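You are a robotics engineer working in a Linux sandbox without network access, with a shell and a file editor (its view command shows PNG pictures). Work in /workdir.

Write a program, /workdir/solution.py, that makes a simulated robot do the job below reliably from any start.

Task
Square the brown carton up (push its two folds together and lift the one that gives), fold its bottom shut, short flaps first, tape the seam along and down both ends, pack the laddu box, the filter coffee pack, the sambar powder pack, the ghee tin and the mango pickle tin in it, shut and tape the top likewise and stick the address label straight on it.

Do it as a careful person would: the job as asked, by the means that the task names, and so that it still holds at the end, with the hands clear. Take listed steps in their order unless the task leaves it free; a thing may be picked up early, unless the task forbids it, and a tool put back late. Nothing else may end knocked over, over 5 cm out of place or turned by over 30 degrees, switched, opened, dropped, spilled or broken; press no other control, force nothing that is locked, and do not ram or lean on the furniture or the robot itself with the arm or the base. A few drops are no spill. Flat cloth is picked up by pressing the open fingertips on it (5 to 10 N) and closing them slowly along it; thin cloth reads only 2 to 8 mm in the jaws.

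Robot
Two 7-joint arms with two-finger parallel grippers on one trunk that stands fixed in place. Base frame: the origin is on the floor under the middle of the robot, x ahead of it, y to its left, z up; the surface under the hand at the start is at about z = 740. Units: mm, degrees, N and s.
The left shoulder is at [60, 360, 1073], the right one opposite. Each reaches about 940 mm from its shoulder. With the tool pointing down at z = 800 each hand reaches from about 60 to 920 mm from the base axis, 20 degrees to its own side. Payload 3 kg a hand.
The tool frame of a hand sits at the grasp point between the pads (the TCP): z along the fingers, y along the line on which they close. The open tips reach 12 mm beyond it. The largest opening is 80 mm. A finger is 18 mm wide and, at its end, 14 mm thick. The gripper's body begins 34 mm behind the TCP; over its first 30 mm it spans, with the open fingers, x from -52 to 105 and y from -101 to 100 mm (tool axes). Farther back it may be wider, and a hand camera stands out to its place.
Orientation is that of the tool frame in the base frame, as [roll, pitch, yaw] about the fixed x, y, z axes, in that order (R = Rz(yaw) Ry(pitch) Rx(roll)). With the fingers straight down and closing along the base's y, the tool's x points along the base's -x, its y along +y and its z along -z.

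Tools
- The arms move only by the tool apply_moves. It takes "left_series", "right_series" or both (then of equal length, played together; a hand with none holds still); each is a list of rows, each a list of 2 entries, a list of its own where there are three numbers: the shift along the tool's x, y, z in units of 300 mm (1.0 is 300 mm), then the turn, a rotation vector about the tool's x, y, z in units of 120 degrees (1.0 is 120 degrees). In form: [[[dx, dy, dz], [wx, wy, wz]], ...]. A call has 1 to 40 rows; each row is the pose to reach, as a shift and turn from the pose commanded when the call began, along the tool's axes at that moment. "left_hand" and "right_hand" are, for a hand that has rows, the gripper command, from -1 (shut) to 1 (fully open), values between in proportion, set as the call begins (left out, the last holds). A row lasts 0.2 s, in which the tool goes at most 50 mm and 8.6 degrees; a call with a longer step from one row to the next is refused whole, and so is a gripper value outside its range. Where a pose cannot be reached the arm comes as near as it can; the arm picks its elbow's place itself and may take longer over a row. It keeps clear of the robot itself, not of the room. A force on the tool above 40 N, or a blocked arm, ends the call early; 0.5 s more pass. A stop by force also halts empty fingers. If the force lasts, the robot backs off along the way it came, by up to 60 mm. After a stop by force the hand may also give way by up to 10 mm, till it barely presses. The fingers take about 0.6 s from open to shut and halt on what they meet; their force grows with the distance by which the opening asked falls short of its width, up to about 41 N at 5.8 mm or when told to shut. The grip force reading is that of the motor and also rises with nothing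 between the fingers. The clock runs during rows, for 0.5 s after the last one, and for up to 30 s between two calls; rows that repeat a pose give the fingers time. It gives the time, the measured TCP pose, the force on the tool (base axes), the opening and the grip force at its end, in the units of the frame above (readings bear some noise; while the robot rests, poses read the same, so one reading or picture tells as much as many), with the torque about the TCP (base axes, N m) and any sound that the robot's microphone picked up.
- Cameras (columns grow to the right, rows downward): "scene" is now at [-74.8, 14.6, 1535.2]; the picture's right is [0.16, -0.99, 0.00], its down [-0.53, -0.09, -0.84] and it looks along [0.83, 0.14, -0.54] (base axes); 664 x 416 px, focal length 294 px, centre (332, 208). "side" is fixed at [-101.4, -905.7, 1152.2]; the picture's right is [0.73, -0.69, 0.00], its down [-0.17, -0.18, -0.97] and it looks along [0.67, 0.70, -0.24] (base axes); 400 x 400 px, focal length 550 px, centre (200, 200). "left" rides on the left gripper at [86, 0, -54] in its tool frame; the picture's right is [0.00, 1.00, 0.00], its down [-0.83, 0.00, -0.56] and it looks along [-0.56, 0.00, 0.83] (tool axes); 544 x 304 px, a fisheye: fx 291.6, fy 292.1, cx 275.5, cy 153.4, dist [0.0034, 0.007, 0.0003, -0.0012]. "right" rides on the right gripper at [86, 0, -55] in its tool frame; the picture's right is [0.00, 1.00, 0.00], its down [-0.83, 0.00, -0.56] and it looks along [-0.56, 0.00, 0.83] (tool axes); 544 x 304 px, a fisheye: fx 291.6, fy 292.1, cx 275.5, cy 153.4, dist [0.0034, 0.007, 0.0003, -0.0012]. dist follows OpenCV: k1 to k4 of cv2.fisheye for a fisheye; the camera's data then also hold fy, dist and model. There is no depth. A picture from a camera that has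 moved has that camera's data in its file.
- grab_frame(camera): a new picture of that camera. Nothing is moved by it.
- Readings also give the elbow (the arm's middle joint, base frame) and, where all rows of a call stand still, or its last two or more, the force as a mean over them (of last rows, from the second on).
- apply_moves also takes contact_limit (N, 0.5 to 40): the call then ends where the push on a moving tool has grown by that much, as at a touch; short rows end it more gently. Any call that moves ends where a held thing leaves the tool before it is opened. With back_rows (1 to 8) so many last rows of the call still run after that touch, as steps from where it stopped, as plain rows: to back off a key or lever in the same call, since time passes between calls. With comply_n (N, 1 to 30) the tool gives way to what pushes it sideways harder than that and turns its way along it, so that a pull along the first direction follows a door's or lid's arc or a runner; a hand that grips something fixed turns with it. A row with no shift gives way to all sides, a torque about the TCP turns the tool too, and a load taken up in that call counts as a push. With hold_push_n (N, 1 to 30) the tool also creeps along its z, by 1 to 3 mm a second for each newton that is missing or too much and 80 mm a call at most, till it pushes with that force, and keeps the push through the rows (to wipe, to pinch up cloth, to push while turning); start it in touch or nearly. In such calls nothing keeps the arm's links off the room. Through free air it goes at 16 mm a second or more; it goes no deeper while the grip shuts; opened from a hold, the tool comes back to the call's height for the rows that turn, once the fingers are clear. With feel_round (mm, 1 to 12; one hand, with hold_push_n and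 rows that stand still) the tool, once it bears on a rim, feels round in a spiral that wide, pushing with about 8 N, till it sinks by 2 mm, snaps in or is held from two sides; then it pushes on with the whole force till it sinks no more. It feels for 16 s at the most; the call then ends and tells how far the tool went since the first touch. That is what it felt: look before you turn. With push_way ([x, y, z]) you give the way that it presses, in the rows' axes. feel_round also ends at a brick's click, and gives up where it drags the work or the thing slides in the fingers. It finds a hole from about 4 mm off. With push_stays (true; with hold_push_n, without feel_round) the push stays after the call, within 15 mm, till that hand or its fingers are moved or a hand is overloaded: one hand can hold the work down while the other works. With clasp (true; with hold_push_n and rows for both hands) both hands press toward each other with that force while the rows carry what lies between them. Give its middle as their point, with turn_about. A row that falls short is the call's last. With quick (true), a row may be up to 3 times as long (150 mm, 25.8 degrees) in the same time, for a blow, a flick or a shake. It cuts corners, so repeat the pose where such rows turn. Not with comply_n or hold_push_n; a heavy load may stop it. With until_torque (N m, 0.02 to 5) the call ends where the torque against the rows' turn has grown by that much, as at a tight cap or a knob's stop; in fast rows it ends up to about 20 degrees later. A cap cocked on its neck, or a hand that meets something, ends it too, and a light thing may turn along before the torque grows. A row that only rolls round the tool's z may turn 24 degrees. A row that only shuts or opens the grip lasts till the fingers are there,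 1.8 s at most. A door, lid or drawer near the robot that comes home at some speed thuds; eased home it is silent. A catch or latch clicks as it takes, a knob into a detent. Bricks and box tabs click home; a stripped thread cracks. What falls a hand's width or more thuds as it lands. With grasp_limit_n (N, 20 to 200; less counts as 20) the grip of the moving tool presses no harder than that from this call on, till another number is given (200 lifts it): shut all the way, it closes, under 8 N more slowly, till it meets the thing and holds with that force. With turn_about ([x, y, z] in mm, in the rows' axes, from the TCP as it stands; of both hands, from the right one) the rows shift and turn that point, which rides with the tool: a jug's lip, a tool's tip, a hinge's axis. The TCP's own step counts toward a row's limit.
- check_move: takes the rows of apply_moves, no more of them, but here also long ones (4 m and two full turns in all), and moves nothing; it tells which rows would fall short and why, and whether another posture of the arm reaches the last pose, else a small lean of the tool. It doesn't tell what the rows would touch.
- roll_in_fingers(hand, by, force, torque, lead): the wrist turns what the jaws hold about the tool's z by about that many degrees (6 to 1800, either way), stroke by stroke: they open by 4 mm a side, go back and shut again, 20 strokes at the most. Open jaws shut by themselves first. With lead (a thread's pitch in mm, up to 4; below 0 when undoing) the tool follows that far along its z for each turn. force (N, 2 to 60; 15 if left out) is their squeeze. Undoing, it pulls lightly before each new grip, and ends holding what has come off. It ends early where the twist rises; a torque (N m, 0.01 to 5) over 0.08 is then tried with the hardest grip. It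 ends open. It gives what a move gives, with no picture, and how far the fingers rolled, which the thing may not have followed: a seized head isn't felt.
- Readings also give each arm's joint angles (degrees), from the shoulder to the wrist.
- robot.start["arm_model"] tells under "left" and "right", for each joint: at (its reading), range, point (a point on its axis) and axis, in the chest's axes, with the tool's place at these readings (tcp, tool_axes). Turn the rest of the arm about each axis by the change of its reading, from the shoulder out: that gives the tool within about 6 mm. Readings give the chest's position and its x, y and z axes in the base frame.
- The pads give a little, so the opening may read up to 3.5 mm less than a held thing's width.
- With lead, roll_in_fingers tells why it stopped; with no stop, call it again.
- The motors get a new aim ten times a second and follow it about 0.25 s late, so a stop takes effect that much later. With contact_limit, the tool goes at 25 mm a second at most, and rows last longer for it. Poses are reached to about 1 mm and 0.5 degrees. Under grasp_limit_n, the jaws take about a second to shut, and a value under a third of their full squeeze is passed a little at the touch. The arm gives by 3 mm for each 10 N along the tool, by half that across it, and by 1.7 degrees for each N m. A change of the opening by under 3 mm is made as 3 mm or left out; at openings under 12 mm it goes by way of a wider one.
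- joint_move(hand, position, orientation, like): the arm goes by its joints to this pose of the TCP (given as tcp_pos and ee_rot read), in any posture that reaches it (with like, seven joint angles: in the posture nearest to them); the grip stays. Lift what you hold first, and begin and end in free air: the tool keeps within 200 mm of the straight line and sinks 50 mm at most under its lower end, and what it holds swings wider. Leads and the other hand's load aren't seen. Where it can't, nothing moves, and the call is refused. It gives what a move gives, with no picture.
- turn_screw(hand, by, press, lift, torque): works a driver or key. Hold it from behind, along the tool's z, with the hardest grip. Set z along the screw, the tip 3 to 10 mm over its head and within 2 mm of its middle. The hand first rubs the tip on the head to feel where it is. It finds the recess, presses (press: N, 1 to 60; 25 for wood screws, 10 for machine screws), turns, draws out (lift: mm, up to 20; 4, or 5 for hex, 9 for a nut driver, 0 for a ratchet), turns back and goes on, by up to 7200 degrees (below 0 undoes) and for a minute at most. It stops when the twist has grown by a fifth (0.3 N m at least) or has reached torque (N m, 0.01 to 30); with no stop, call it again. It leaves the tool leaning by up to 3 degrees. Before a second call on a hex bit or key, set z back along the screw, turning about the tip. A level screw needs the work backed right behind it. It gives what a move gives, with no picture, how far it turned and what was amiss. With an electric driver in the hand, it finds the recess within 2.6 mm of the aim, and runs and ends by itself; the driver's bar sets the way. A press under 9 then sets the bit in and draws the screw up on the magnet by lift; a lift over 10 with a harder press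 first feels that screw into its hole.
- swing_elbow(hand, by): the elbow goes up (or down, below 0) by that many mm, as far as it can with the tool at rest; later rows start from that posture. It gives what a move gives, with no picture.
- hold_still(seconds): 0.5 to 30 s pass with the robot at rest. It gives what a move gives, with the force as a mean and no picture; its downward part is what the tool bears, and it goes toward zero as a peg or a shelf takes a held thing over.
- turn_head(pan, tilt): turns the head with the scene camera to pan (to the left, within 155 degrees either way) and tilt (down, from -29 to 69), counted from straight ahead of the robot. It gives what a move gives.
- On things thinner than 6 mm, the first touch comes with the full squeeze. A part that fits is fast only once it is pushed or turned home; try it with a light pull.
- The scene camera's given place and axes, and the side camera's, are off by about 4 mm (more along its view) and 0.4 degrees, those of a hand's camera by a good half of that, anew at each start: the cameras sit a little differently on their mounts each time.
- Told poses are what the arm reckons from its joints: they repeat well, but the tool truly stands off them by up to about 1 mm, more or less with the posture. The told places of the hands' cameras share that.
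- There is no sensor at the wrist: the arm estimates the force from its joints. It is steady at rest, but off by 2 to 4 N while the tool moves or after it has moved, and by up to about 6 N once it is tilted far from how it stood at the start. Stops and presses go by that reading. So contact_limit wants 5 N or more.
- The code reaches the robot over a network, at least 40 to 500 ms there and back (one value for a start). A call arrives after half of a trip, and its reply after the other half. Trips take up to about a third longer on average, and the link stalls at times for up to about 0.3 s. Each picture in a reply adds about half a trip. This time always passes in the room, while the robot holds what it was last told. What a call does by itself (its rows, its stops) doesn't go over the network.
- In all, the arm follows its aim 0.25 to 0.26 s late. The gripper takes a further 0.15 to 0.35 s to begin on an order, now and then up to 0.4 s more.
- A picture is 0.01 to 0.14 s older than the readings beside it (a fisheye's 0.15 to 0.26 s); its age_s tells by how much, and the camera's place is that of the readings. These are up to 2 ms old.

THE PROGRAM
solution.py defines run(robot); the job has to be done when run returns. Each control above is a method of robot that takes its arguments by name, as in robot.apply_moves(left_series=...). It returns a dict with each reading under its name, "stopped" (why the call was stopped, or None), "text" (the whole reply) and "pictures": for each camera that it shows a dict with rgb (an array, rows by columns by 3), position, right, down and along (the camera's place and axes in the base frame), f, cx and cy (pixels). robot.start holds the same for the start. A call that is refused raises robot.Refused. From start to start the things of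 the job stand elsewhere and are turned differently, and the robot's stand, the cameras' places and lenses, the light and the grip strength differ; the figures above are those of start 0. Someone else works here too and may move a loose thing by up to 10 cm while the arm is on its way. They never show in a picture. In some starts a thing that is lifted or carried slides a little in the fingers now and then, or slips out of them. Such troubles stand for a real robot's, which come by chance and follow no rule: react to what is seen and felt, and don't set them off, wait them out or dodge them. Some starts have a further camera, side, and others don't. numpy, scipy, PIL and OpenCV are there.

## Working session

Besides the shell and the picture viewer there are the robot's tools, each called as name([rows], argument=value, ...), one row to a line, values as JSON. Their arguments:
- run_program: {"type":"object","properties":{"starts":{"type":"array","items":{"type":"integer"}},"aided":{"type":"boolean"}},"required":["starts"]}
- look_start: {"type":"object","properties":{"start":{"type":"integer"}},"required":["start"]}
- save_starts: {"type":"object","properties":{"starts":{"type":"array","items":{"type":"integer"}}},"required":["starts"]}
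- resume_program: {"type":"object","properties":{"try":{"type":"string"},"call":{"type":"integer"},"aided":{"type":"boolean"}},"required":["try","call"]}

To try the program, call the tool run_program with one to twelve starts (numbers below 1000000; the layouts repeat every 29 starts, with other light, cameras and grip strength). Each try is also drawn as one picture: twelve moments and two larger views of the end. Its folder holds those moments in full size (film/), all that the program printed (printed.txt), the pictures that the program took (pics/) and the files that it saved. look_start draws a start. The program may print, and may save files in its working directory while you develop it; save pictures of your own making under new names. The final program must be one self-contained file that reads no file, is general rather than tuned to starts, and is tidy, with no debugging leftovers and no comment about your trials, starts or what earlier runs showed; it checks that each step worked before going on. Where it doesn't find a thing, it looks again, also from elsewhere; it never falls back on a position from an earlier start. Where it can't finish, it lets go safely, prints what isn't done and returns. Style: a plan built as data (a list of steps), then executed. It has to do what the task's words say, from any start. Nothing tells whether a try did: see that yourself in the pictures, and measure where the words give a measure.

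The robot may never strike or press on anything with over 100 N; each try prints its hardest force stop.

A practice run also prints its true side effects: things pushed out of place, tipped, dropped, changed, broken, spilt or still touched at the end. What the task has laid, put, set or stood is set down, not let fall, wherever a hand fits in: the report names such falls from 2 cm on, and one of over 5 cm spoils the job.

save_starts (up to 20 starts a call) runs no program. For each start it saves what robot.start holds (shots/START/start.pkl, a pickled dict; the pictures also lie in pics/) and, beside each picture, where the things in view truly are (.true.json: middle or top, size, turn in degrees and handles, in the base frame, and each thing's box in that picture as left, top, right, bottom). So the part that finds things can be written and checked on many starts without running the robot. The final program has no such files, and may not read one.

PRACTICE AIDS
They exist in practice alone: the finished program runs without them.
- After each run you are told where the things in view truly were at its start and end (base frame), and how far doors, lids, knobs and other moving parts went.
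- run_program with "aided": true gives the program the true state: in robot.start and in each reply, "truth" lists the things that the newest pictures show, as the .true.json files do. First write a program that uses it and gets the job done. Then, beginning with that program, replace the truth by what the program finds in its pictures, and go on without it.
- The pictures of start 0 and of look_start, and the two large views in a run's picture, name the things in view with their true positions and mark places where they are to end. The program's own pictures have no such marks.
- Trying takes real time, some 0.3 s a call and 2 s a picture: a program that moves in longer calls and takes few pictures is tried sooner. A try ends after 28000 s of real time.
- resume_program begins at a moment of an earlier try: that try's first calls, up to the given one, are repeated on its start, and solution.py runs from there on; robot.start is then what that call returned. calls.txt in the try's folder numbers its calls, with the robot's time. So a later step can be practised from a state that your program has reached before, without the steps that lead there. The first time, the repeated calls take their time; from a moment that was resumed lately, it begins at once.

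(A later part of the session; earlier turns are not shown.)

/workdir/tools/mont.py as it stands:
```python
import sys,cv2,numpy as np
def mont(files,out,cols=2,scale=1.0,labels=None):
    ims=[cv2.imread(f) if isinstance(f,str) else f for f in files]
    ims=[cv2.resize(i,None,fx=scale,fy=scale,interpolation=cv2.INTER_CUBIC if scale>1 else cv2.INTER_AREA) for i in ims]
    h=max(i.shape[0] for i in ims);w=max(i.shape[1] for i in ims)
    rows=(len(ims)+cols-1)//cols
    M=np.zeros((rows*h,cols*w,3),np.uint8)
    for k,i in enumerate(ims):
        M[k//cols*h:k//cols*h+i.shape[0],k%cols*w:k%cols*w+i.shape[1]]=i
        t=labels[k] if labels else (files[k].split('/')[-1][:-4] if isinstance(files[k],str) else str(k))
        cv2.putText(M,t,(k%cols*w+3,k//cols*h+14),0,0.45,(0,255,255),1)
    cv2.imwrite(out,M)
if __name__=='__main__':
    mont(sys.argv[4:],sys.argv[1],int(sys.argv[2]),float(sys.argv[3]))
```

```bash
cd /workdir && python3 tools/mont.py /tmp/m.png 2 1.1 runs/079_start29/p104_scene.png runs/079_start29/p105_side.png runs/079_start60/p109_scene.png runs/079_start60/p110_side.png; ls runs/079_start29/p10* runs/079_start60/p1[01]*png
```

```text
runs/079_start29/p101_right.json
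runs/079_start29/p101_right.png
runs/079_start29/p104_scene.json
runs/079_start29/p104_scene.png
runs/079_start29/p105_side.json
runs/079_start29/p105_side.png
runs/079_start60/p109_scene.png
runs/079_start60/p110_side.png
runs/079_start60/p117_left.png
runs/079_start60/p118_right.png
```

```bash
cd /workdir && wc -l src/* && cat src/z_plan.py && cat src/h_tape.py
```

```text
  115 src/a_geometry.py
  188 src/b_vision.py
   84 src/c_things.py
  126 src/d_body.py
   83 src/e_looking.py
  128 src/f_carton.py
  167 src/g_flaps.py
  128 src/h_tape.py
  168 src/i_goods.py
   84 src/j_label.py
   87 src/z_plan.py
 1358 total

# ---------------------------------------------------------------------- plan


class Step(NamedTuple):
    name: str
    action: object
    arguments: tuple = ()
    tries: int = 2


PLAN = [
    Step("find the things", survey),
    Step("clear the work area", clear_work_area, tries=4),
    Step("square the carton up", square_up, tries=3),
    Step("stand the carton bottom up", stand_bottom_up),
    Step("fold the bottom shut", fold_shut, (UPTURNED_OPEN, UPTURNED_RIM, fold_upright_short_flaps)),
    Step("tape the bottom", tape_seam, (UPTURNED_SHUT, UPTURNED_RIM), 4),
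    Step("turn the carton upright", turn_upright),
    Step("spread the top flaps", spread_flaps),
    *[Step(f"pack the {good.name}", pack, (good,), 4) for good in GOODS],
    Step("draw the carton to the left", draw_carton_left),
    Step("fold the top shut", fold_shut, (UPRIGHT_SPREAD, UPRIGHT_RIM, fold_spread_short_flaps)),
    Step("tape the top", tape_seam, (UPRIGHT_SHUT, UPRIGHT_RIM), 4),
    Step("stick the label on", stick_label, tries=3),
    Step("press the label down", press_label),
]


def let_go(job):
    """Back both hands out, put back what they still hold, and bring them to rest."""
    body = job.body
    for hand, held in list(job.holding.items()):
        body.grip(hand, 0, hold=5)
        if abs(body.width(hand) - held.width) > 6:
            job.dropped[held.name] = job.holding.pop(hand).origin
    for hand in HANDS:
        pose = body.pose(hand)
        with suppress(Trouble):
            if hand not in job.holding and pose.p[2] < 1050:
                body.grip(hand, min(80, body.width(hand) + 14))
                if pose.R[2, 2] > -0.7:
                    body.move(**{hand: pose.moved(*-40 * pose.R[:, 2])}, mm=15)
        with suppress(Trouble):
            rise = 90 if hand in job.holding else max(0, 1050 - body.aim[hand].p[2])
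            body.move(**{hand: body.aim[hand].moved(z=rise)}, mm=15)
    if job.holding and "left" not in job.holding:
        body.move(left=Pose(ASIDE.p, body.aim["left"].R))
    for hand, held in list(job.holding.items()):
        if held.name == "tape gun":
            return_gun(job)
        else:
            set_down(job, hand, held.origin)
    body.go_home()


def carry_out(job, step):
    """Try a step until it works, letting go after each failure and searching for what is lost."""
    troubles = Trouble, job.body.robot.Refused
    sought = {}
    for _ in range(step.tries):
        try:
            if sought:
                search_table(job, sought)
            step.action(job, *step.arguments)
            return True
        except troubles as trouble:
            print(f"Trouble in '{step.name}': {trouble}")
            sought = getattr(trouble, "sought", {})
        for _ in range(3):
            try:
                let_go(job)
                break
            except troubles as trouble:
                print(f"Trouble in letting go: {trouble}")
        else:
            break
    return False


def run(robot):
    job = Job(robot)
    for index, step in enumerate(PLAN):
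        if not carry_out(job, step):
            print("Not done: " + "; ".join(left.name for left in PLAN[index:]))
            return
    print("The carton is packed, taped and labelled.")

# ---------------------------------------------------------------------- tape

GUN_LEAN = rot(Y, -18.5)  # the handle then rests against the hand, so that the gun cannot sag
GUN_GRIP = Pose(vec(0, 0, 29), DOWN @ GUN_LEAN)
OFF_THE_ROLL = GUN_GRIP.inverse() @ GUN_GRIP.moved(-12, 0, 5)
AGAINST_THE_ROLL = GUN_GRIP.inverse() @ GUN_GRIP.moved(x=9)
ROLLER = vec(-173, -33, 0)
TAIL = 45
BRACING = rot(vec(0.6, 0.8, 0), -3) @ rot(Z, -55) @ DOWN
GUN_WAYPOINT = Pose(vec(680, -420, 1080), rot(Z, -15) @ rot(X, -50) @ rot(Z, 10) @ GUN_GRIP.R)


def rolling(y, height, pitch):
    """The right hand's pose for the gun's roller at y along the seam, the gun pitch degrees below level."""
    turn = axes(X, vec(0, cos(pitch), sin(pitch)))
    return Pose(vec(0, y, height) - turn @ ROLLER, turn @ GUN_LEAN)


def roll(body, rim, *steps, **options):
    body.move(right=[rim @ rolling(*step) for step in steps], **options)


def take_gun(job):
    """Slide the open jaws along the handle until they push the roll, so that the grip is always the same."""
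    body = job.body
    frame = sight(job, "tape gun", TAPE_GUN, lambda gun: {"right": viewing(gun.at(vec(10, 10, 30)), 290, gun.yaw)}).frame
    grip = frame @ GUN_GRIP
    behind = grip @ OFF_THE_ROLL
    body.move(right=[behind.moved(z=115), behind.moved(z=30)], jaws=50)
    if body.move(right=behind, mm=10, contact_limit=10):
        raise Trouble("the hand has landed on the tape gun")
    snug = grip @ AGAINST_THE_ROLL
    body.move(right=[grip.moved(z=5), grip, snug], mm=3)
    body.grip("right", 0, hold=5, grasp_limit_n=200)
    under_camera = RED.share(cv2.cvtColor(body.picture("right").rgb[:20], cv2.COLOR_RGB2HSV)).mean()
    note('handle', under_camera)
    if not 18 < body.width("right") < 26 or under_camera < 0.2:
        raise Trouble("the tape gun is not gripped next to its roll")
    job.holding["right"] = Held("tape gun", body.width("right"), job.dropped.pop("tape gun", grip))
    body.move(right=snug.moved(z=200), mm=20)
    body.move(right=GUN_WAYPOINT, deg=6)


def return_gun(job):
    body, grip, floor = job.body, job.holding["right"].origin, job.places["carton"]
    if body.aim["right"].R[0, 2] > 0.9:
        roll(body, floor, (min(230, floor.local(body.aim["right"].p)[1]), 345, 85), (-200, 345, 85))
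    body.move(right=[GUN_WAYPOINT, grip.moved(z=200), grip.moved(z=25)], deg=6)
    body.move(right=grip.moved(z=-3), mm=4, contact_limit=8)
    body.grip("right", 50)
    del job.holding["right"]
    job.places["tape gun"] = grip @ GUN_GRIP.inverse()
    body.move(right=[grip.moved(z=5), grip @ OFF_THE_ROLL, (grip @ OFF_THE_ROLL).moved(z=250)])


def roll_on_wall(body, rim, side, start, pitch):
    """Set the roller on an end wall and roll a first stretch, pressing harder until tape is heard to run."""
    end = start + 20 * np.sign(-25 - start)
    for depth in range(116, 103, -4):
        roll(body, rim, (side * depth, start, pitch), mm=3)
        roll(body, rim, (side * depth, end, pitch), mm=3)
        if body.heard("rip"):
            return side * depth
        roll(body, rim, (side * 135, end, pitch), (side * 135, start, pitch), mm=10)
    raise Trouble("the tape does not take on the end wall")


def shows_tape(pictures, points):
    """Whether a strip that differs from the card on both its sides covers these points, given as rows across it."""
    contrasts = []
    for picture in pictures:
        colours, seen = picture.sample(points, cv2.blur(picture.rgb, (3, 3)))
        logs = np.log(colours + 0.01)
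        card = (logs[:, 0] + logs[:, 3]) / 2
        contrasts.append(np.linalg.norm(logs[:, 1:3] - card[:, None], axis=2).min(1) * seen.all(1))
    note('tape', (np.max(contrasts, 0) * 100).astype(int))
    return np.sum(np.max(contrasts, 0) < 0.07) <= 1


def check_tape(job, shape, height):
    """Look at the seam from above and at each end wall from its side."""
    body = job.body
    found = sight_carton(job, shape)
    rim = found.frame.moved(z=height)
    across = vec(-45, -9, 9, 45)[:, None] * X
    body.move(**{hand: viewing(rim.at(vec(0, 114 * side, -50)), 200, rim.yaw - 90 * side, 56)
                 for hand, side in zip(HANDS, (1, -1))}, jaws=80)
    stretches = {"seam": (found.pictures, block((0,), range(-104, 105, 8), (2,))),
                 **{hand + " end": ([body.picture(hand)], block((0,), (114 * side,), range(-10, -35, -4)))
                    for hand, side in zip(HANDS, (1, -1))}}
    body.move(**HOME)
    bare = [name for name, (pictures, line) in stretches.items() if not shows_tape(pictures, rim.at(line[:, None] + across))]
    if bare:
        raise Trouble("there is no tape on the " + " or the ".join(bare))


def tape_seam(job, shape, height):
    """While the left hand holds the carton: roll tape up the right end, along the seam and down the left end."""
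    body = job.body
    if body.aim["left"].p[2] > TABLE + height + 60:
        hold_flaps_again(body, sight_carton(job, shape).frame.moved(z=height))
    rim = sight_carton(job, shape, ["right"]).frame.moved(z=height)
    take_gun(job)

    roll(body, rim, (-170, 36, 85), deg=6)
    roll(body, rim, (-170, -TAIL, 85), (-140, -TAIL, 85), mm=15)
    wall = roll_on_wall(body, rim, -1, -TAIL, 85)
    roll(body, rim, (wall, 2, 85), (-118, 10, 85), (-112, 14, 85), (-104, 13, 85), (-96, 10, 85), (-60, 9, 85), mm=5)
    body.move(left=rim @ holding_down(0, 50, 20), mm=5)
    body.move(left=[rim @ holding_down(0, 90, 60), rim @ holding_down(0, 300, 100), ASIDE], mm=25)
    roll(body, rim, (-20, 9, 70), (20, 9, 55), (60, 9, 45), (105, 9, 45), mm=6, deg=3)
    roll(body, rim, (112, 12, 45), (134, 12, 35), (134, -8, 16), mm=5, deg=3)

    brace = Pose(rim.at(vec(0, 64, 6)), BRACING)
    around = [Pose(vec(560, 400, 1230), BRACING), Pose(vec(600, 30, 1200), BRACING), brace.moved(z=90)]
    try:
        body.move(left=around + [brace.moved(z=28)], right=body.aim["right"], jaws=0)
        body.move(left=brace, right=body.aim["right"], mm=4)
        wall = roll_on_wall(body, rim, 1, -8, 16)
        roll(body, rim, (wall, -TAIL, 16), (135, -TAIL, 16), mm=4)
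    finally:
        body.move(left=around[::-1])

    roll(body, rim, *[(y, -TAIL, pitch) for y, pitch in ((140, 40), (150, 55), (165, 70), (180, 85), (230, 85))], mm=10)
    return_gun(job)
    body.go_home()
    check_tape(job, shape, height)
```

View /tmp/m.png

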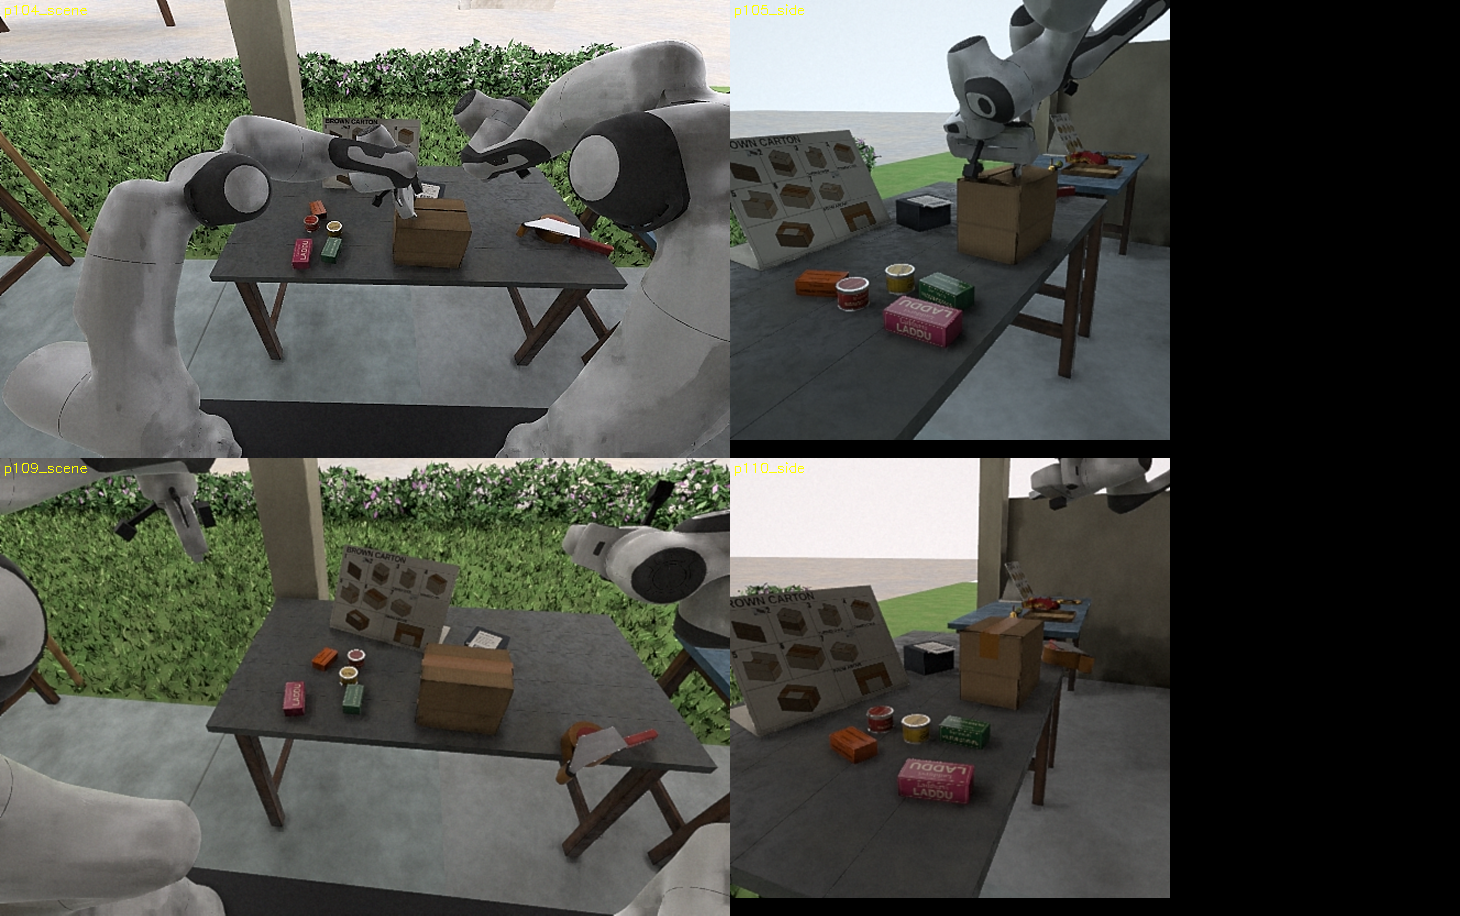

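```bash
cd /workdir && cat src/a_geometry.py src/b_vision.py src/c_things.py
```

```text
"""Square a flat carton up, tape its bottom, pack it, tape its top and label it.

Lengths are in mm, angles in degrees. PLAN, near the end, lists the steps.
"""
from contextlib import suppress
from typing import NamedTuple

import cv2
import numpy as np
from scipy.optimize import minimize
from scipy.spatial.transform import Rotation

# ------------------------------------------------------------------ geometry

X, Y, Z = np.eye(3)
HANDS = ("left", "right")
TABLE = 740.0


class Trouble(Exception):
    """A step did not do what it should."""


class Lost(Trouble):
    """A thing is not where it was last seen."""

    def __init__(self, name, shape):
        super().__init__(f"the {name} is not to be seen at its place")
        self.sought = {name: shape}


def vec(*values):
    return np.array(values, float)


def unit(v):
    return np.asarray(v, float) / np.linalg.norm(v)


def sin(degrees):
    return np.sin(np.radians(degrees))


def cos(degrees):
    return np.cos(np.radians(degrees))


def wrap(degrees, period=360):
    return (degrees + period / 2) % period - period / 2


def rot(axis, degrees):
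    return Rotation.from_rotvec(unit(axis) * np.radians(degrees)).as_matrix()


def axes(z, x):
    """The orientation with this z axis and about this x axis."""
    z = unit(z)
    x = unit(x - np.dot(x, z) * z)
    return np.column_stack([x, np.cross(z, x), z])


def turn_between(a, b):
    """The rotation vector, in degrees and in the axes of a, that leads from a to b."""
    return np.degrees(Rotation.from_matrix(a.T @ b).as_rotvec())


class Pose(NamedTuple):
    p: np.ndarray
    R: np.ndarray

    def __matmul__(self, other):
        return Pose(self.at(other.p), self.R @ other.R)

    def at(self, points):
        return self.p + np.asarray(points, float) @ self.R.T

    def local(self, points):
        return (np.asarray(points, float) - self.p) @ self.R

    def inverse(self):
        return Pose(-self.p @ self.R, self.R.T)

    def moved(self, x=0, y=0, z=0):
        return Pose(self.p + vec(x, y, z), self.R)

    def level(self, z):
        return Pose(vec(self.p[0], self.p[1], z), self.R)

    def towards(self, other, share):
        turn = np.radians(turn_between(self.R, other.R)) * share
        return Pose(self.p + (other.p - self.p) * share, self.R @ Rotation.from_rotvec(turn).as_matrix())

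    def gap(self, other):
        return np.linalg.norm(self.p - other.p), np.linalg.norm(turn_between(self.R, other.R))

    @property
    def yaw(self):
        return np.degrees(np.arctan2(self.R[1, 0], self.R[0, 0]))


def spot(x, y, yaw=0, z=TABLE):
    """An upright frame, by default on the table."""
    return Pose(vec(x, y, z), rot(Z, yaw))


def block(xs, ys, zs):
    return np.array([(x, y, z) for x in xs for y in ys for z in zs], float)


def drum(x, y, radius, zs):
    return np.array([(x + radius * cos(a), y + radius * sin(a), z) for a in range(0, 360, 15) for z in zs])


DOWN = axes(-Z, -X)

# -------------------------------------------------------------------- vision


def ramp(value, low, high):
    return np.clip((value - low) / (high - low), 0, 1)


class Colour(NamedTuple):
    """A range of hues with a least saturation; with white, very bright grey counts too."""
    hues: tuple
    saturation: float
    white: float = 0.0

    def share(self, hsv):
        hue, saturation, value = cv2.split(hsv)
        low, high = self.hues
        inside = (high - low) / 2 - np.abs(wrap(hue - (low + high) / 2))
        tinted = ramp(inside, -4, 4) * ramp(saturation / self.saturation, 0.5, 1.5) * ramp(value, 0.12, 0.25)
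        return np.maximum(tinted, self.white * ramp(value, 1.4, 2.0) * ramp(saturation, 0.4, 0.25))


CARD = Colour((25, 38), 0.2)
RED = Colour((-9, 9), 0.15)
ROLL = Colour((-9, 36), 0.2)
PAPER = Colour((0, -20), 1.0, white=1.0)


class Picture:
    """A camera's picture, scaled so that the table is grey with a brightness of 1."""

    def __init__(self, data, hidden=(), grey=None):
        self.eye = np.array(data["position"], float)
        self.axes = np.array([data["right"], data["down"], data["along"]], float)
        self.focal = vec(data["f"], data.get("fy", data["f"]))
        self.middle = vec(data["cx"], data["cy"])
        self.dist = data["dist"] if data.get("model") == "fisheye" else None
        rgb = np.asarray(data["rgb"], np.float32)
        self.clear = np.ones(rgb.shape[:2], np.uint8)
        for solid in hidden:
            if ((solid - self.eye) @ self.axes[2]).min() > 0:
                cv2.fillConvexPoly(self.clear, cv2.convexHull(self.project(solid).astype(np.int32)), 0)
        self.grey = self.table_colour(rgb) if grey is None else grey
        self.rgb = rgb / self.grey

    def project(self, points):
        local = (points - self.eye) @ self.axes.T
        radius = np.hypot(local[..., 0], local[..., 1]) + 1e-9
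        angle = np.arctan2(radius, local[..., 2])
        if self.dist is None:
            stretch = np.tan(np.minimum(angle, 1.5))
        else:
            stretch = angle * np.polyval([*self.dist[::-1], 1], angle ** 2)
        return self.middle + self.focal * local[..., :2] * (stretch / radius)[..., None]

    def sample(self, points, image=None):
        """The colours at a grid of points, and which of the points are in view."""
        pixels = self.project(points).astype(np.float32)
        colours = cv2.remap(self.rgb if image is None else image, pixels, None, cv2.INTER_LINEAR)
        return colours, cv2.remap(self.clear.astype(np.float32), pixels, None, cv2.INTER_LINEAR) > 0.99

    def table_colour(self, rgb):
        colours, seen = self.sample(block(range(580, 1000, 6), range(-600, 300, 6), [TABLE])[None], rgb)
        logs = np.log(colours[seen] + 1)
        tints = logs - logs.mean(1, keepdims=True)
        alike = np.ones(len(logs), bool)
        for width in (0.2, 0.1, 0.06):
            alike = np.linalg.norm(tints - np.median(tints[alike], 0), axis=1) < width
        return np.exp(np.median(tints[alike], 0) + np.median(logs[alike])).astype(np.float32)


class Overhead:
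    """A picture cast on a level plane: a square map about a centre, step mm to the pixel."""

    def __init__(self, picture, centre, reach, step):
        self.eye, self.step = picture.eye, step
        self.corner = centre - vec(reach, reach, 0)
        ticks = np.arange(0, 2 * reach, step)
        self.points = self.corner + np.dstack([*np.meshgrid(ticks, ticks), np.zeros((len(ticks),) * 2)])
        rgb, self.seen = picture.sample(self.points)
        self.hsv = cv2.cvtColor(rgb, cv2.COLOR_RGB2HSV)

    def outline(self, solids):
        """The mask of the pixels that these convex solids cover."""
        mask = np.zeros(self.seen.shape, np.uint8)
        for solid in solids:
            rays = solid - self.eye
            cast = self.eye + rays * ((self.corner[2] - self.eye[2]) / np.minimum(rays[:, 2:], -20))
            pixels = np.round((cast - self.corner)[:, :2] / self.step * 16).astype(np.int32)
            cv2.fillConvexPoly(mask, cv2.convexHull(pixels), 1, shift=4)
        return mask


class Shape(NamedTuple):
    """How a thing looks: parts(*joints) lists its convex solids, each with its colour."""
    parts: object
    reach: float
    height: float
    least_match: float
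    joints: tuple = ()
    symmetry: float = 180


class Sighting(NamedTuple):
    frame: Pose
    joints: tuple
    match: float
    seen: float
    pictures: list


def climb(score, start, steps):
    """Maximise score, starting anew with ever smaller steps."""
    best = np.array(start, float)
    for size in (1, -0.4, 0.15):
        simplex = np.vstack([np.zeros(len(best)), np.eye(len(best)) * size])
        options = {"initial_simplex": simplex, "xatol": abs(size) / 12, "fatol": np.inf}
        best = best + steps * minimize(lambda shift: -score(best + steps * shift), simplex[0],
                                       method="Nelder-Mead", options=options).x
    return best


def fit(pictures, shape, guess, margin=40, step=1.0):
    """Slide, turn and bend the shape from a guess until its outline best covers its colours."""
    centre = guess.at(vec(0, 0, shape.height))
    maps = [Overhead(picture, centre, shape.reach + margin, step) for picture in pictures]
    colours = {colour for colour, _ in shape.parts(*shape.joints)}
    print_size = np.ones((2 * round(2 / step) + 1,) * 2)
    evidence = [(view, colour, (2 * cv2.morphologyEx(colour.share(view.hsv), cv2.MORPH_CLOSE, print_size) - 1) * view.seen)
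                for view in maps for colour in colours]

    def masks(values):
        frame, parts = spot(*values[:3], guess.p[2]), shape.parts(*values[3:])
        for view, colour, votes in evidence:
            yield view, votes, view.outline([frame.at(solid) for own, solid in parts if own == colour])

    def score(values):
        return sum(float(votes[mask > 0].sum()) for _, votes, mask in masks(values))

    stride = 8 * step
    values = climb(score, [*guess.p[:2], guess.yaw, *shape.joints],
                   vec(stride, stride, min(8, 60 * stride / shape.reach), *[12] * len(shape.joints)))
    inner, outer, seen = [], [], []
    blur, band = (np.ones((2 * round(width / step) + 1,) * 2, np.uint8) for width in (4, 11))
    for view, votes, mask in masks(values):
        inner.append(votes[(mask > 0) & view.seen])
        outer.append(votes[(cv2.dilate(mask, band) > cv2.dilate(mask, blur)) & view.seen])
        seen.append(len(inner[-1]) / max(1, mask.sum()))
    inner, outer = np.concatenate(inner), np.concatenate(outer)
    match = (inner.mean() - outer.mean()) / 2 if len(inner) and len(outer) else 0.0
    return Sighting(spot(*values[:3], guess.p[2]), tuple(values[3:]), match, max(seen), pictures)


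def patches(picture, shape):
    """Frames on the table under the patches of the shape's first colour, the largest first."""
    colour = shape.parts(*shape.joints)[0][0]
    view = Overhead(picture, vec(780, -150, TABLE + shape.height), 680, 2.0)
    on_table = view.seen & (np.abs(view.points[..., 0] - 770) < 260)
    share = (colour if colour == PAPER else colour._replace(white=0)).share(view.hsv)
    mask = cv2.morphologyEx(((share > 0.5) & on_table).astype(np.uint8), cv2.MORPH_CLOSE, np.ones((3, 3)))
    mask = cv2.morphologyEx(mask, cv2.MORPH_OPEN, np.ones((4, 4)))
    contours = cv2.findContours(mask, cv2.RETR_EXTERNAL, cv2.CHAIN_APPROX_SIMPLE)[0]
    found = []
    for contour in sorted(contours, key=cv2.contourArea, reverse=True):
        middle, _, yaw = cv2.minAreaRect(contour)
        if 0.04 < cv2.contourArea(contour) * (view.step / shape.reach) ** 2 < 5:
            found += [spot(*(view.corner[:2] + vec(*middle) * view.step), wrap(yaw + turn, 180)) for turn in (0, 90)]
    return found[:8]


def recognise(pictures, shape, guess=None):
    """The sighting of the shape near the guess, or else anywhere on the table; None if there is none."""
    fine = float(np.clip(shape.reach / 200, 0.5, 1))

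    def best_of(seeds):
        rough = [fit(pictures, shape, seed, 110, 3 * fine) for seed in seeds]
        if rough:
            best = max(rough, key=lambda found: found.match * min(1, found.seen / 0.8))
            found = fit(pictures, shape._replace(joints=best.joints), best.frame, 30, fine)
            if found.match > shape.least_match and found.seen > 0.5:
                return found._replace(frame=spot(*found.frame.p[:2], wrap(found.frame.yaw, shape.symmetry),
                                                 found.frame.p[2]))
        return None

    if guess is not None and (found := best_of([guess])):
        if np.linalg.norm(found.frame.p - guess.p) < 30 and abs(wrap(found.frame.yaw - guess.yaw, shape.symmetry)) < 20:
            return found
    return best_of([guess] * (guess is not None) + [seed for picture in pictures for seed in patches(picture, shape)])

# -------------------------------------------------------------------- things
# A carton's frame has x across it, away from the robot, and y along its seam.

HALF_WIDTH, HALF_LENGTH, FLAP = 77, 112, 75
UPRIGHT_RIM, UPTURNED_RIM = 103.0, 176.5
FEEDER_HEIGHT = 75


class Good(NamedTuple):
    """A thing to pack, its place in the carton, and how the hand leans and slants to get it there."""
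    name: str
    size: tuple
    colour: Colour
    place: tuple
    lean: float
    slant: float
    lift: float

    @property
    def round(self):
        return self.size[0] == self.size[1]

    @property
    def shape(self):
        length, width, height = self.size
        solid = (drum(0, 0, width / 2, (0, height)) if self.round
                 else block((-length / 2, length / 2), (-width / 2, width / 2), (0, height)))
        return Shape(lambda: [(self.colour, solid)], length / 2 + 20, height, 0.6, symmetry=15 if self.round else 180)


GOODS = (
    Good("laddu box", (110, 55, 35), Colour((-32, -7), 0.15, 0.8), (6, -43, 0), 20, 20, 6),
    Good("filter coffee pack", (90, 50, 36), Colour((115, 170), 0.09, 0.8), (6, 38, 0), 20, -16, 8),
    Good("sambar powder pack", (85, 50, 30), Colour((7, 26), 0.2, 0.8), (6, 38, 36), 17, -12, 2),
    Good("ghee tin", (54, 54, 40), Colour((35, 58), 0.2, 1.0), (-24, -43, 35), 5, 8, 2),
    Good("mango pickle tin", (54, 54, 40), Colour((-8, 9), 0.15, 1.0), (34, -43, 35), 25, 10, 4),
)


def flat_parts():
    return [(CARD, block((-125.5, 125.5), (-185, 185), (0, 9)))]


def tube_parts(skew):
    """The squared carton on its side, its top skew mm to the left of its bottom."""
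    return [(CARD, np.vstack([block((-125.5, 125.5), (-113, 113), (0,)),
                              block((-125.5, 125.5), (skew - 113, skew + 113), (156,))]))]


def carton_parts(rim, near=None, far=None, right=None, left=None):
    """The standing carton, shut or with its upper flaps leaning outward by these angles."""
    if near is None:
        return [(CARD, block((-79, 79), (-114, 114), (0, rim + 2)))]
    solids = [block((-79, 79), (-114, 114), (0, rim))] * (rim == UPRIGHT_RIM)
    for side, long, short in ((-1, near, right), (1, far, left)):
        solids += [vec(side * HALF_WIDTH, 0, 0) + block((-2, 2), (-112, 112), (0, rim)),
                   vec(0, side * HALF_LENGTH, 0) + block((-77, 77), (-2, 2), (0, rim - 4)),
                   vec(side * HALF_WIDTH, 0, rim) + block((-2, 2), (-110, 110), (0, FLAP)) @ rot(Y, side * long).T,
                   vec(0, side * HALF_LENGTH, rim - 4) + block((-73, 73), (-2, 2), (0, FLAP)) @ rot(X, -side * short).T]
    return [(CARD, solid) for solid in solids]


def gun_parts():
    """The tape gun on its side: handle, roll and hub, about the place where it is gripped."""
    return [(RED, block((-117.5, 12), (-12, 12), (17, 41))),
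            (ROLL, drum(71, 26, 55.5, (5.5, 52.5))),
            (RED, drum(71, 26, 36, (52,)))]


def label_shape(height):
    return Shape(lambda: [(PAPER, block((-57, 57), (-38, 38), (height,)))], 70, height, 0.4)


FLAT = Shape(flat_parts, 230, 9, 0.68)
TUBE = Shape(tube_parts, 200, 156, 0.7, joints=(0,))
UPTURNED_OPEN = Shape(lambda: carton_parts(UPTURNED_RIM, 0, 0, 0, 0), 220, UPTURNED_RIM + FLAP, 0.45)
UPTURNED_SHUT = Shape(lambda: carton_parts(UPTURNED_RIM), 200, UPTURNED_RIM, 0.6)
UPRIGHT_OPEN = Shape(lambda: carton_parts(UPRIGHT_RIM, 0, 0, 0, 0), 200, UPRIGHT_RIM + FLAP, 0.45)
UPRIGHT_SPREAD = Shape(lambda *flaps: carton_parts(UPRIGHT_RIM, *flaps), 220, UPRIGHT_RIM + 40, 0.45, (50,) * 4)
UPRIGHT_SHUT = Shape(lambda: carton_parts(UPRIGHT_RIM), 180, UPRIGHT_RIM, 0.6)
TAPE_GUN = Shape(gun_parts, 150, 40, 0.6, symmetry=360)
LABEL = label_shape(FEEDER_HEIGHT)
STUCK_LABEL = label_shape(UPRIGHT_RIM + 2)
```

```bash
cd /workdir && cat src/d_body.py src/e_looking.py src/f_carton.py
```

```text
# --------------------------------------------------------------------- robot

HOME = {"left": Pose(vec(600, 130, 1150), DOWN), "right": Pose(vec(600, -340, 1150), DOWN)}
ASIDE = Pose(vec(600, 480, 1150), DOWN)
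HOME_JOINTS = {"left": [20, 4, 3, 101, 0, 74, 23], "right": [2, -4, 0, 111, 0, 72, 2]}
SHOULDER = {"left": vec(60, 360), "right": vec(60, -360)}
CAMERA_PLACE = vec(86, 0, -54.5)
HAND_SOLIDS = [block((-33, 33), (-106, 106), (-30, -110)), block((-56, 104), (-22, 22), (-30, -90)),
               drum(0, 0, 52, (-100, -200))]


class Body:
    """The robot, moved along poses that are given in the base frame."""

    def __init__(self, robot):
        self.robot = robot
        self.reply = robot.start
        self.aim = {hand: self.pose(hand) for hand in HANDS}
        self.grey = {}

    def pose(self, hand):
        turn = Rotation.from_euler("xyz", self.reply[hand + "_ee_rot"], degrees=True)
        return Pose(vec(*self.reply[hand + "_tcp_pos"]), turn.as_matrix())

    def force(self, hand):
        return vec(*self.reply[hand + "_force"])

    def width(self, hand):
        return self.reply[hand + "_grip_width"]

    def heard(self, sound):
        return any(line.startswith("heard") and sound in line for line in self.reply["text"].splitlines())

    def move(self, left=None, right=None, jaws=None, mm=40, deg=8, hold=0, **options):
        """Take each hand through its pose or list of poses, by at most mm and deg a row.

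        jaws is the opening of the hands that move, or one for each by name.
        Tells whether a contact_limit was met; any other stop is trouble.
        """
        ways = {hand: [self.aim[hand]] + (way if isinstance(way, list) else [way])
                for hand, way in zip(HANDS, (left, right)) if way is not None}
        legs = max(len(way) for way in ways.values())
        ways = {hand: way + way[-1:] * (legs - len(way)) for hand, way in ways.items()}
        rows = []
        for leg in range(1, legs):
            gaps = np.array([way[leg - 1].gap(way[leg]) for way in ways.values()])
            count = max(1, int(np.ceil((gaps / (mm, deg)).max() - 1e-6)))
            rows += [{hand: way[leg - 1].towards(way[leg], (i + 1) / count) for hand, way in ways.items()}
                     for i in range(count)]
        rows += rows[-1:] * hold
        if jaws is not None:
            openings = jaws if isinstance(jaws, dict) else dict.fromkeys(ways, jaws)
            options.update({hand + "_hand": float(opening) / 40 - 1 for hand, opening in openings.items()})
        for first in range(0, len(rows), 40):
            if self.play(rows[first:first + 40], options):
                return True
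        return False

    def play(self, rows, options):
        series = {}
        for hand in rows[0]:
            origin = self.aim[hand]
            series[hand + "_series"] = [[(origin.local(row[hand].p) / 300).tolist(),
                                         (turn_between(origin.R, row[hand].R) / 120).tolist()] for row in rows]
        self.reply = self.robot.apply_moves(**series, **options)
        self.aim.update(rows[-1])
        stopped = self.reply["stopped"]
        short = [hand for hand in rows[0] if max(np.divide(self.aim[hand].gap(self.pose(hand)), (25, 12))) > 1]
        if stopped or short:
            self.aim = {hand: self.pose(hand) for hand in HANDS}
        if stopped and "contact_limit" not in options:
            raise Trouble(f"the arm stopped: {stopped}")
        if short and not stopped:
            raise Trouble(f"the {short[0]} hand fell short of its pose")
        return bool(stopped)

    def move_both(self, frame, pairs, **options):
        """Take both hands through pairs of poses that are given in a frame."""
        return self.move(*([frame @ pair[i] for pair in pairs] for i in (0, 1)), **options)

    def grip(self, hand, opening, hold=3, **options):
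        self.move(**{hand: self.aim[hand]}, jaws=opening, hold=hold, **options)

    def take_stock(self, hand):
        """With the hand in free air: a stop or a hard push may have shifted the pose that the robot counts from."""
        if max(np.divide(self.aim[hand].gap(self.pose(hand)), (3, 1.2))) > 1:
            self.aim[hand] = self.pose(hand)

    def go_home(self, *hands):
        """Bring raised hands to their rest and their usual posture, first the one that reaches farther across."""
        for hand in sorted(hands or HANDS, key=lambda hand: (self.aim[hand].p - HOME[hand].p)[1] / SHOULDER[hand][1]):
            euler = Rotation.from_matrix(HOME[hand].R).as_euler("xyz", degrees=True)
            self.reply = self.robot.joint_move(hand=hand, position=HOME[hand].p.tolist(),
                                               orientation=euler.tolist(), like=HOME_JOINTS[hand])
            self.aim[hand] = HOME[hand]
            if self.reply["stopped"]:
                self.aim[hand] = self.pose(hand)
                raise Trouble(f"the arm stopped: {self.reply['stopped']}")

    def picture(self, camera, hidden=()):
        """A new picture in which both hands and these solids are masked out."""
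        data = self.robot.grab_frame(camera=camera)["pictures"][camera]
        hidden = list(hidden)
        for hand in HANDS:
            half = self.width(hand) / 2
            finger = np.vstack([block((-13, 13), (half - 3, half + 18), (-9, 15)),
                                block((-15, 15), (half + 3, half + 32), (-34,))])
            solids = [finger, finger * (1, -1, 1)] + HAND_SOLIDS * (hand != camera)
            hidden += [self.pose(hand).at(solid) for solid in solids]
        picture = Picture(data, hidden, self.grey.get(camera))
        self.grey[camera] = picture.grey
        return picture


def reach_of(hand, frame):
    """How far a place is from a hand's shoulder, and in which direction."""
    offset = frame.p[:2] - SHOULDER[hand]
    return np.linalg.norm(offset), np.degrees(np.arctan2(offset[1], offset[0]))


def viewing(target, distance, heading=0, slant=24, bank=0):
    """The pose from which a hand's camera sees the target, slant degrees off the vertical."""
    turn = rot(Z, heading) @ rot(X, bank) @ rot(Y, 30 - slant)
    eye = target + turn @ vec(-sin(30), 0, cos(30)) * distance
    return Pose(eye - turn @ DOWN @ CAMERA_PLACE, turn @ DOWN)

# ------------------------------------------------------------------- looking

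FLAT_SPOT = spot(672, -160, -10)
BOTTOM_SPOT = spot(658, -182, -4)
WORK_SPOT = spot(660, -190, -14)
TOP_SPOT = spot(668, -135, -2)
LOOKOUTS = (HOME, {hand: pose.moved(-70, -130, 30) for hand, pose in HOME.items()},
            {hand: pose.moved(70, 110, 0) for hand, pose in HOME.items()})


class Held(NamedTuple):
    """A thing in a hand, its width in the jaws, and the hand's pose that puts it back."""
    name: str
    width: float
    origin: Pose


class Job:
    """The robot, where each thing was last seen, what each hand holds, and what has slipped out."""

    def __init__(self, robot):
        self.body = Body(robot)
        self.places = {}
        self.holding = {}
        self.dropped = {}

    def pictures(self, cameras, sought):
        """New pictures in which to look for things. The gun's hub looks like a tin, so it is masked out."""
        gun = self.places.get("tape gun")
        hidden = [] if gun is None or "tape gun" in sought else [gun.at(solid) for _, solid in gun_parts()]
        return [self.body.picture(camera, hidden) for camera in cameras]


def search_table(job, shapes):
    """Find these things from above, going on to further lookouts while one is missing."""
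    body, missing = job.body, dict(shapes)
    body.go_home()
    for lookout in LOOKOUTS:
        body.move(**lookout, jaws=80)
        pictures = job.pictures(HANDS + ("scene",) * (lookout is LOOKOUTS[-1]), shapes)
        for name, shape in list(missing.items()):
            sightings = [found for picture in pictures if (found := recognise([picture], shape))]
            if sightings:
                job.places[name] = max(sightings, key=lambda found: found.match * found.seen).frame
                del missing[name]
        if not missing:
            return
    raise Trouble("cannot find the " + " or the ".join(missing))


def sight(job, name, shape, views):
    """Look at a thing from views(its frame), a pose for each hand by name, following it if it has moved."""
    body = job.body
    for _ in range(4):
        expected = job.places[name]
        poses = views(expected)
        body.move(**poses)
        for hand in poses:
            body.take_stock(hand)
        found = recognise(job.pictures(poses, [name]), shape, expected)
        if found is None:
            break
        job.places[name] = found.frame
        if np.linalg.norm(found.frame.p - expected.p) < 30:
            return found
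    raise Lost(name, shape)


def sight_carton(job, shape, hands=HANDS):
    def views(frame):
        top = frame.at(vec(0, 0, shape.height))
        distance = {FLAT: 380, TUBE: 330}.get(shape, 290)
        bank = 20 * (len(hands) - 1)
        return {hand: viewing(top + 60 * side * Y, distance, 0, 24, -bank * side)
                for hand, side in zip(HANDS, (1, -1)) if hand in hands}

    return sight(job, "carton", shape, views)


def survey(job):
    search_table(job, {"tape gun": TAPE_GUN})
    search_table(job, {"carton": FLAT, "address label": LABEL, **{good.name: good.shape for good in GOODS}})

# ------------------------------------------------ squaring and turning over


def slide_flat_carton(job):
    """Press on both ends of the flat carton and slide it to where the hands reach its folds well."""
    body = job.body
    for _ in range(4):
        frame = sight_carton(job, FLAT).frame
        distance, angle = frame.gap(FLAT_SPOT)
        if distance < 10 and angle < 3:
            return
        nearer = np.clip(reach_of("left", frame @ spot(0, 120, 0, 0))[0] - 770, 35, 60)
        pressing = [Pose(vec(-nearer, 120 * side, 19), axes(-Z, side * Y)) for side in (1, -1)]
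        body.move_both(frame, [raised(pressing, 130), raised(pressing, 14)], jaws=50)
        body.move_both(frame, [pressing], mm=2.5)
        body.move_both(FLAT_SPOT, [pressing], mm=8, deg=2)
        body.move_both(FLAT_SPOT, [raised(pressing, 150)])
        job.places["carton"] = FLAT_SPOT
    raise Trouble("the flat carton does not slide into place")


def at_folds(opening, squeeze, swing=None):
    """Fingertips at the flat carton's two folds as its lower crease opens and its long wall swings up."""
    diagonal = np.hypot(220 + 150 * cos(opening), 150 * sin(opening))
    if swing is None:
        level = np.degrees(np.arcsin(150 * sin(opening) / diagonal))
        swing = level + (opening - level) * max(0, 1 - opening / 40)
    other = opening - swing
    drift = np.clip((opening - 20) / 70, 0, 1)
    crease = vec(-21 * drift, -35 - 110 * drift, 14)
    tips = (crease + vec(0, 220 * cos(swing) - squeeze, 220 * sin(swing)),
            crease + vec(0, squeeze - 150 * cos(other), 150 * sin(other)))
    tilts = np.clip(other - 36, 0, 50), np.clip(swing - 30, 0, 50) * (opening > 50)
    turns = [rot(X, -side * tilt) @ axes(-Z, side * Y) for side, tilt in zip((1, -1), tilts)]
    return [Pose(tip + 9 * turn[:, 0], turn) for tip, turn in zip(tips, turns)]


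def raised(pair, height):
    return [pose.moved(z=height) for pose in pair]


def square_up(job):
    """Push the folds together, lift the left one, and bend the creases past square so that they stay."""
    body = job.body
    slide_flat_carton(job)
    frame = job.places["carton"]
    apart = at_folds(0, -12)
    body.move_both(frame, [raised(apart, 130), raised(apart, 25)], jaws=50)
    body.move_both(frame, [apart, at_folds(0, 14)], mm=5)
    body.move_both(frame, [at_folds(*step) for step in ((4, 14), (8, 12), (12, 9), (16, 6), (22, 3))], mm=4)
    body.move_both(frame, [at_folds(opening, -1) for opening in range(30, 91, 10)], mm=10)

    def bend(*steps, **options):
        body.move_both(frame, [at_folds(opening, -2, swing) for opening, swing in steps], deg=4, **options)

    bend((100, 39), (110, 43), (120, 45), mm=8)
    bend((128, 46), (136, 47), (136, 46), mm=4, contact_limit=15)
    bend((133, 40), (127, 30), (118, 22), (112, 17), mm=8)
    left, right = at_folds(112, -2, 17)
    body.move(left=frame @ left.moved(y=30), mm=3)
    body.move_both(frame, [(left.moved(0, 60, 30), right.moved(0, -40, 20))], mm=10)
    body.move_both(frame, [(left.moved(0, 60, 130), right.moved(0, -40, 160))])
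    job.places["carton"] = frame @ spot(-21, -35, 0, 0)
    skew, = sight_carton(job, TUBE).joints
    if abs(skew) > 65:
        raise Trouble("the carton has not stayed square")


def at_end_wall(side, tilt, roll, squeeze):
    """Fingertips at an end wall, the hand tilt degrees below level and rolled about its own axis."""
    reach = HALF_LENGTH + 2 + 12 * cos(tilt) + 9 * sin(tilt) - squeeze
    return Pose(side * reach * Y, rot(X, side * tilt) @ rot(Y, roll) @ axes(-side * Y, -Z))


def shove(job, distance):
    """Push the carton along its seam, to the left or, below 0, to the right."""
    body, frame, side = job.body, job.places["carton"], -1 if distance > 0 else 1
    pushing = at_end_wall(side, 45, 0, 0).moved(z=65)
    hand, other = HANDS[::side]
    body.move(**{hand: [frame @ pushing.moved(0, 45 * side, 150), frame @ pushing.moved(y=25 * side)],
                 other: HOME[other].moved(y=-120 * side)}, jaws=60)
    body.move(**{hand: frame @ pushing.moved(y=distance)}, mm=8)
    body.move(**{hand: [frame @ pushing.moved(y=distance + 25 * side), frame @ pushing.moved(0, distance + 45 * side, 200)]})
    job.places["carton"] = frame @ spot(0, distance, 0, 0)


def turn_over(job, hold, landing, angle, tilt, opening, left_ahead=0):
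    """Clasp the carton at the frame hold, roll it by the angle, and set it down with that frame at landing.

    With the left hand rolled 90 degrees ahead, its fingers lie one above the other and keep a tube square.
    """
    body, squeeze = job.body, 10

    def carry(*steps, **options):
        body.move(*[[frame @ at_end_wall(side, slope, roll + left_ahead * (side > 0), push)
                     for frame, slope, roll, push in steps] for side in (1, -1)], **options)

    carry((hold.moved(z=190), 50, 0, -50), (hold.moved(z=70), tilt, 0, -25), (hold, tilt, 0, -14), jaws=opening, mm=25)
    carry((hold, tilt, 0, squeeze), mm=4)
    aloft = landing.level(TABLE + 190)
    carry((hold.moved(z=25), tilt, 0, squeeze), (aloft, tilt, 0, squeeze), mm=10, deg=3)
    carry(*[(aloft, tilt, roll, squeeze) for roll in range(45, angle + 1, 45)], mm=15)
    carry((landing.moved(z=10), tilt, angle, squeeze), mm=12)
    carry((landing.moved(z=-1), tilt, angle, squeeze), mm=2)
    carry((landing, tilt, angle, -15), mm=5)
    carry((landing.moved(z=50), 15, angle, -45), (landing.level(1100), 50, angle - 90, -90))
    body.go_home()


def stand_bottom_up(job):
    found = sight_carton(job, TUBE)
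    aside = WORK_SPOT.p[1] - 22 - found.frame.p[1] - found.joints[0] / 2
    if abs(aside) > 22:
        shove(job, aside)
        found = sight_carton(job, TUBE)
    skew, = found.joints
    height = np.sqrt(150 ** 2 - skew ** 2) - 23
    hold = found.frame @ spot(-21, 0.8 * skew, 0, height)
    turn_over(job, hold, BOTTOM_SPOT @ spot(height - 79, 0, 0, 125.5 + 21), 90, 2, {"left": 26, "right": 42}, left_ahead=90)
    job.places["carton"] = BOTTOM_SPOT
    sight_carton(job, UPTURNED_OPEN)


def turn_upright(job):
    hold = sight_carton(job, UPTURNED_SHUT).frame @ spot(0, 0, 0, UPTURNED_RIM + 2 - 75)
    turn_over(job, hold, WORK_SPOT @ spot(0, 0, 0, 75), 180, 7, 40)
    job.places["carton"] = WORK_SPOT
```

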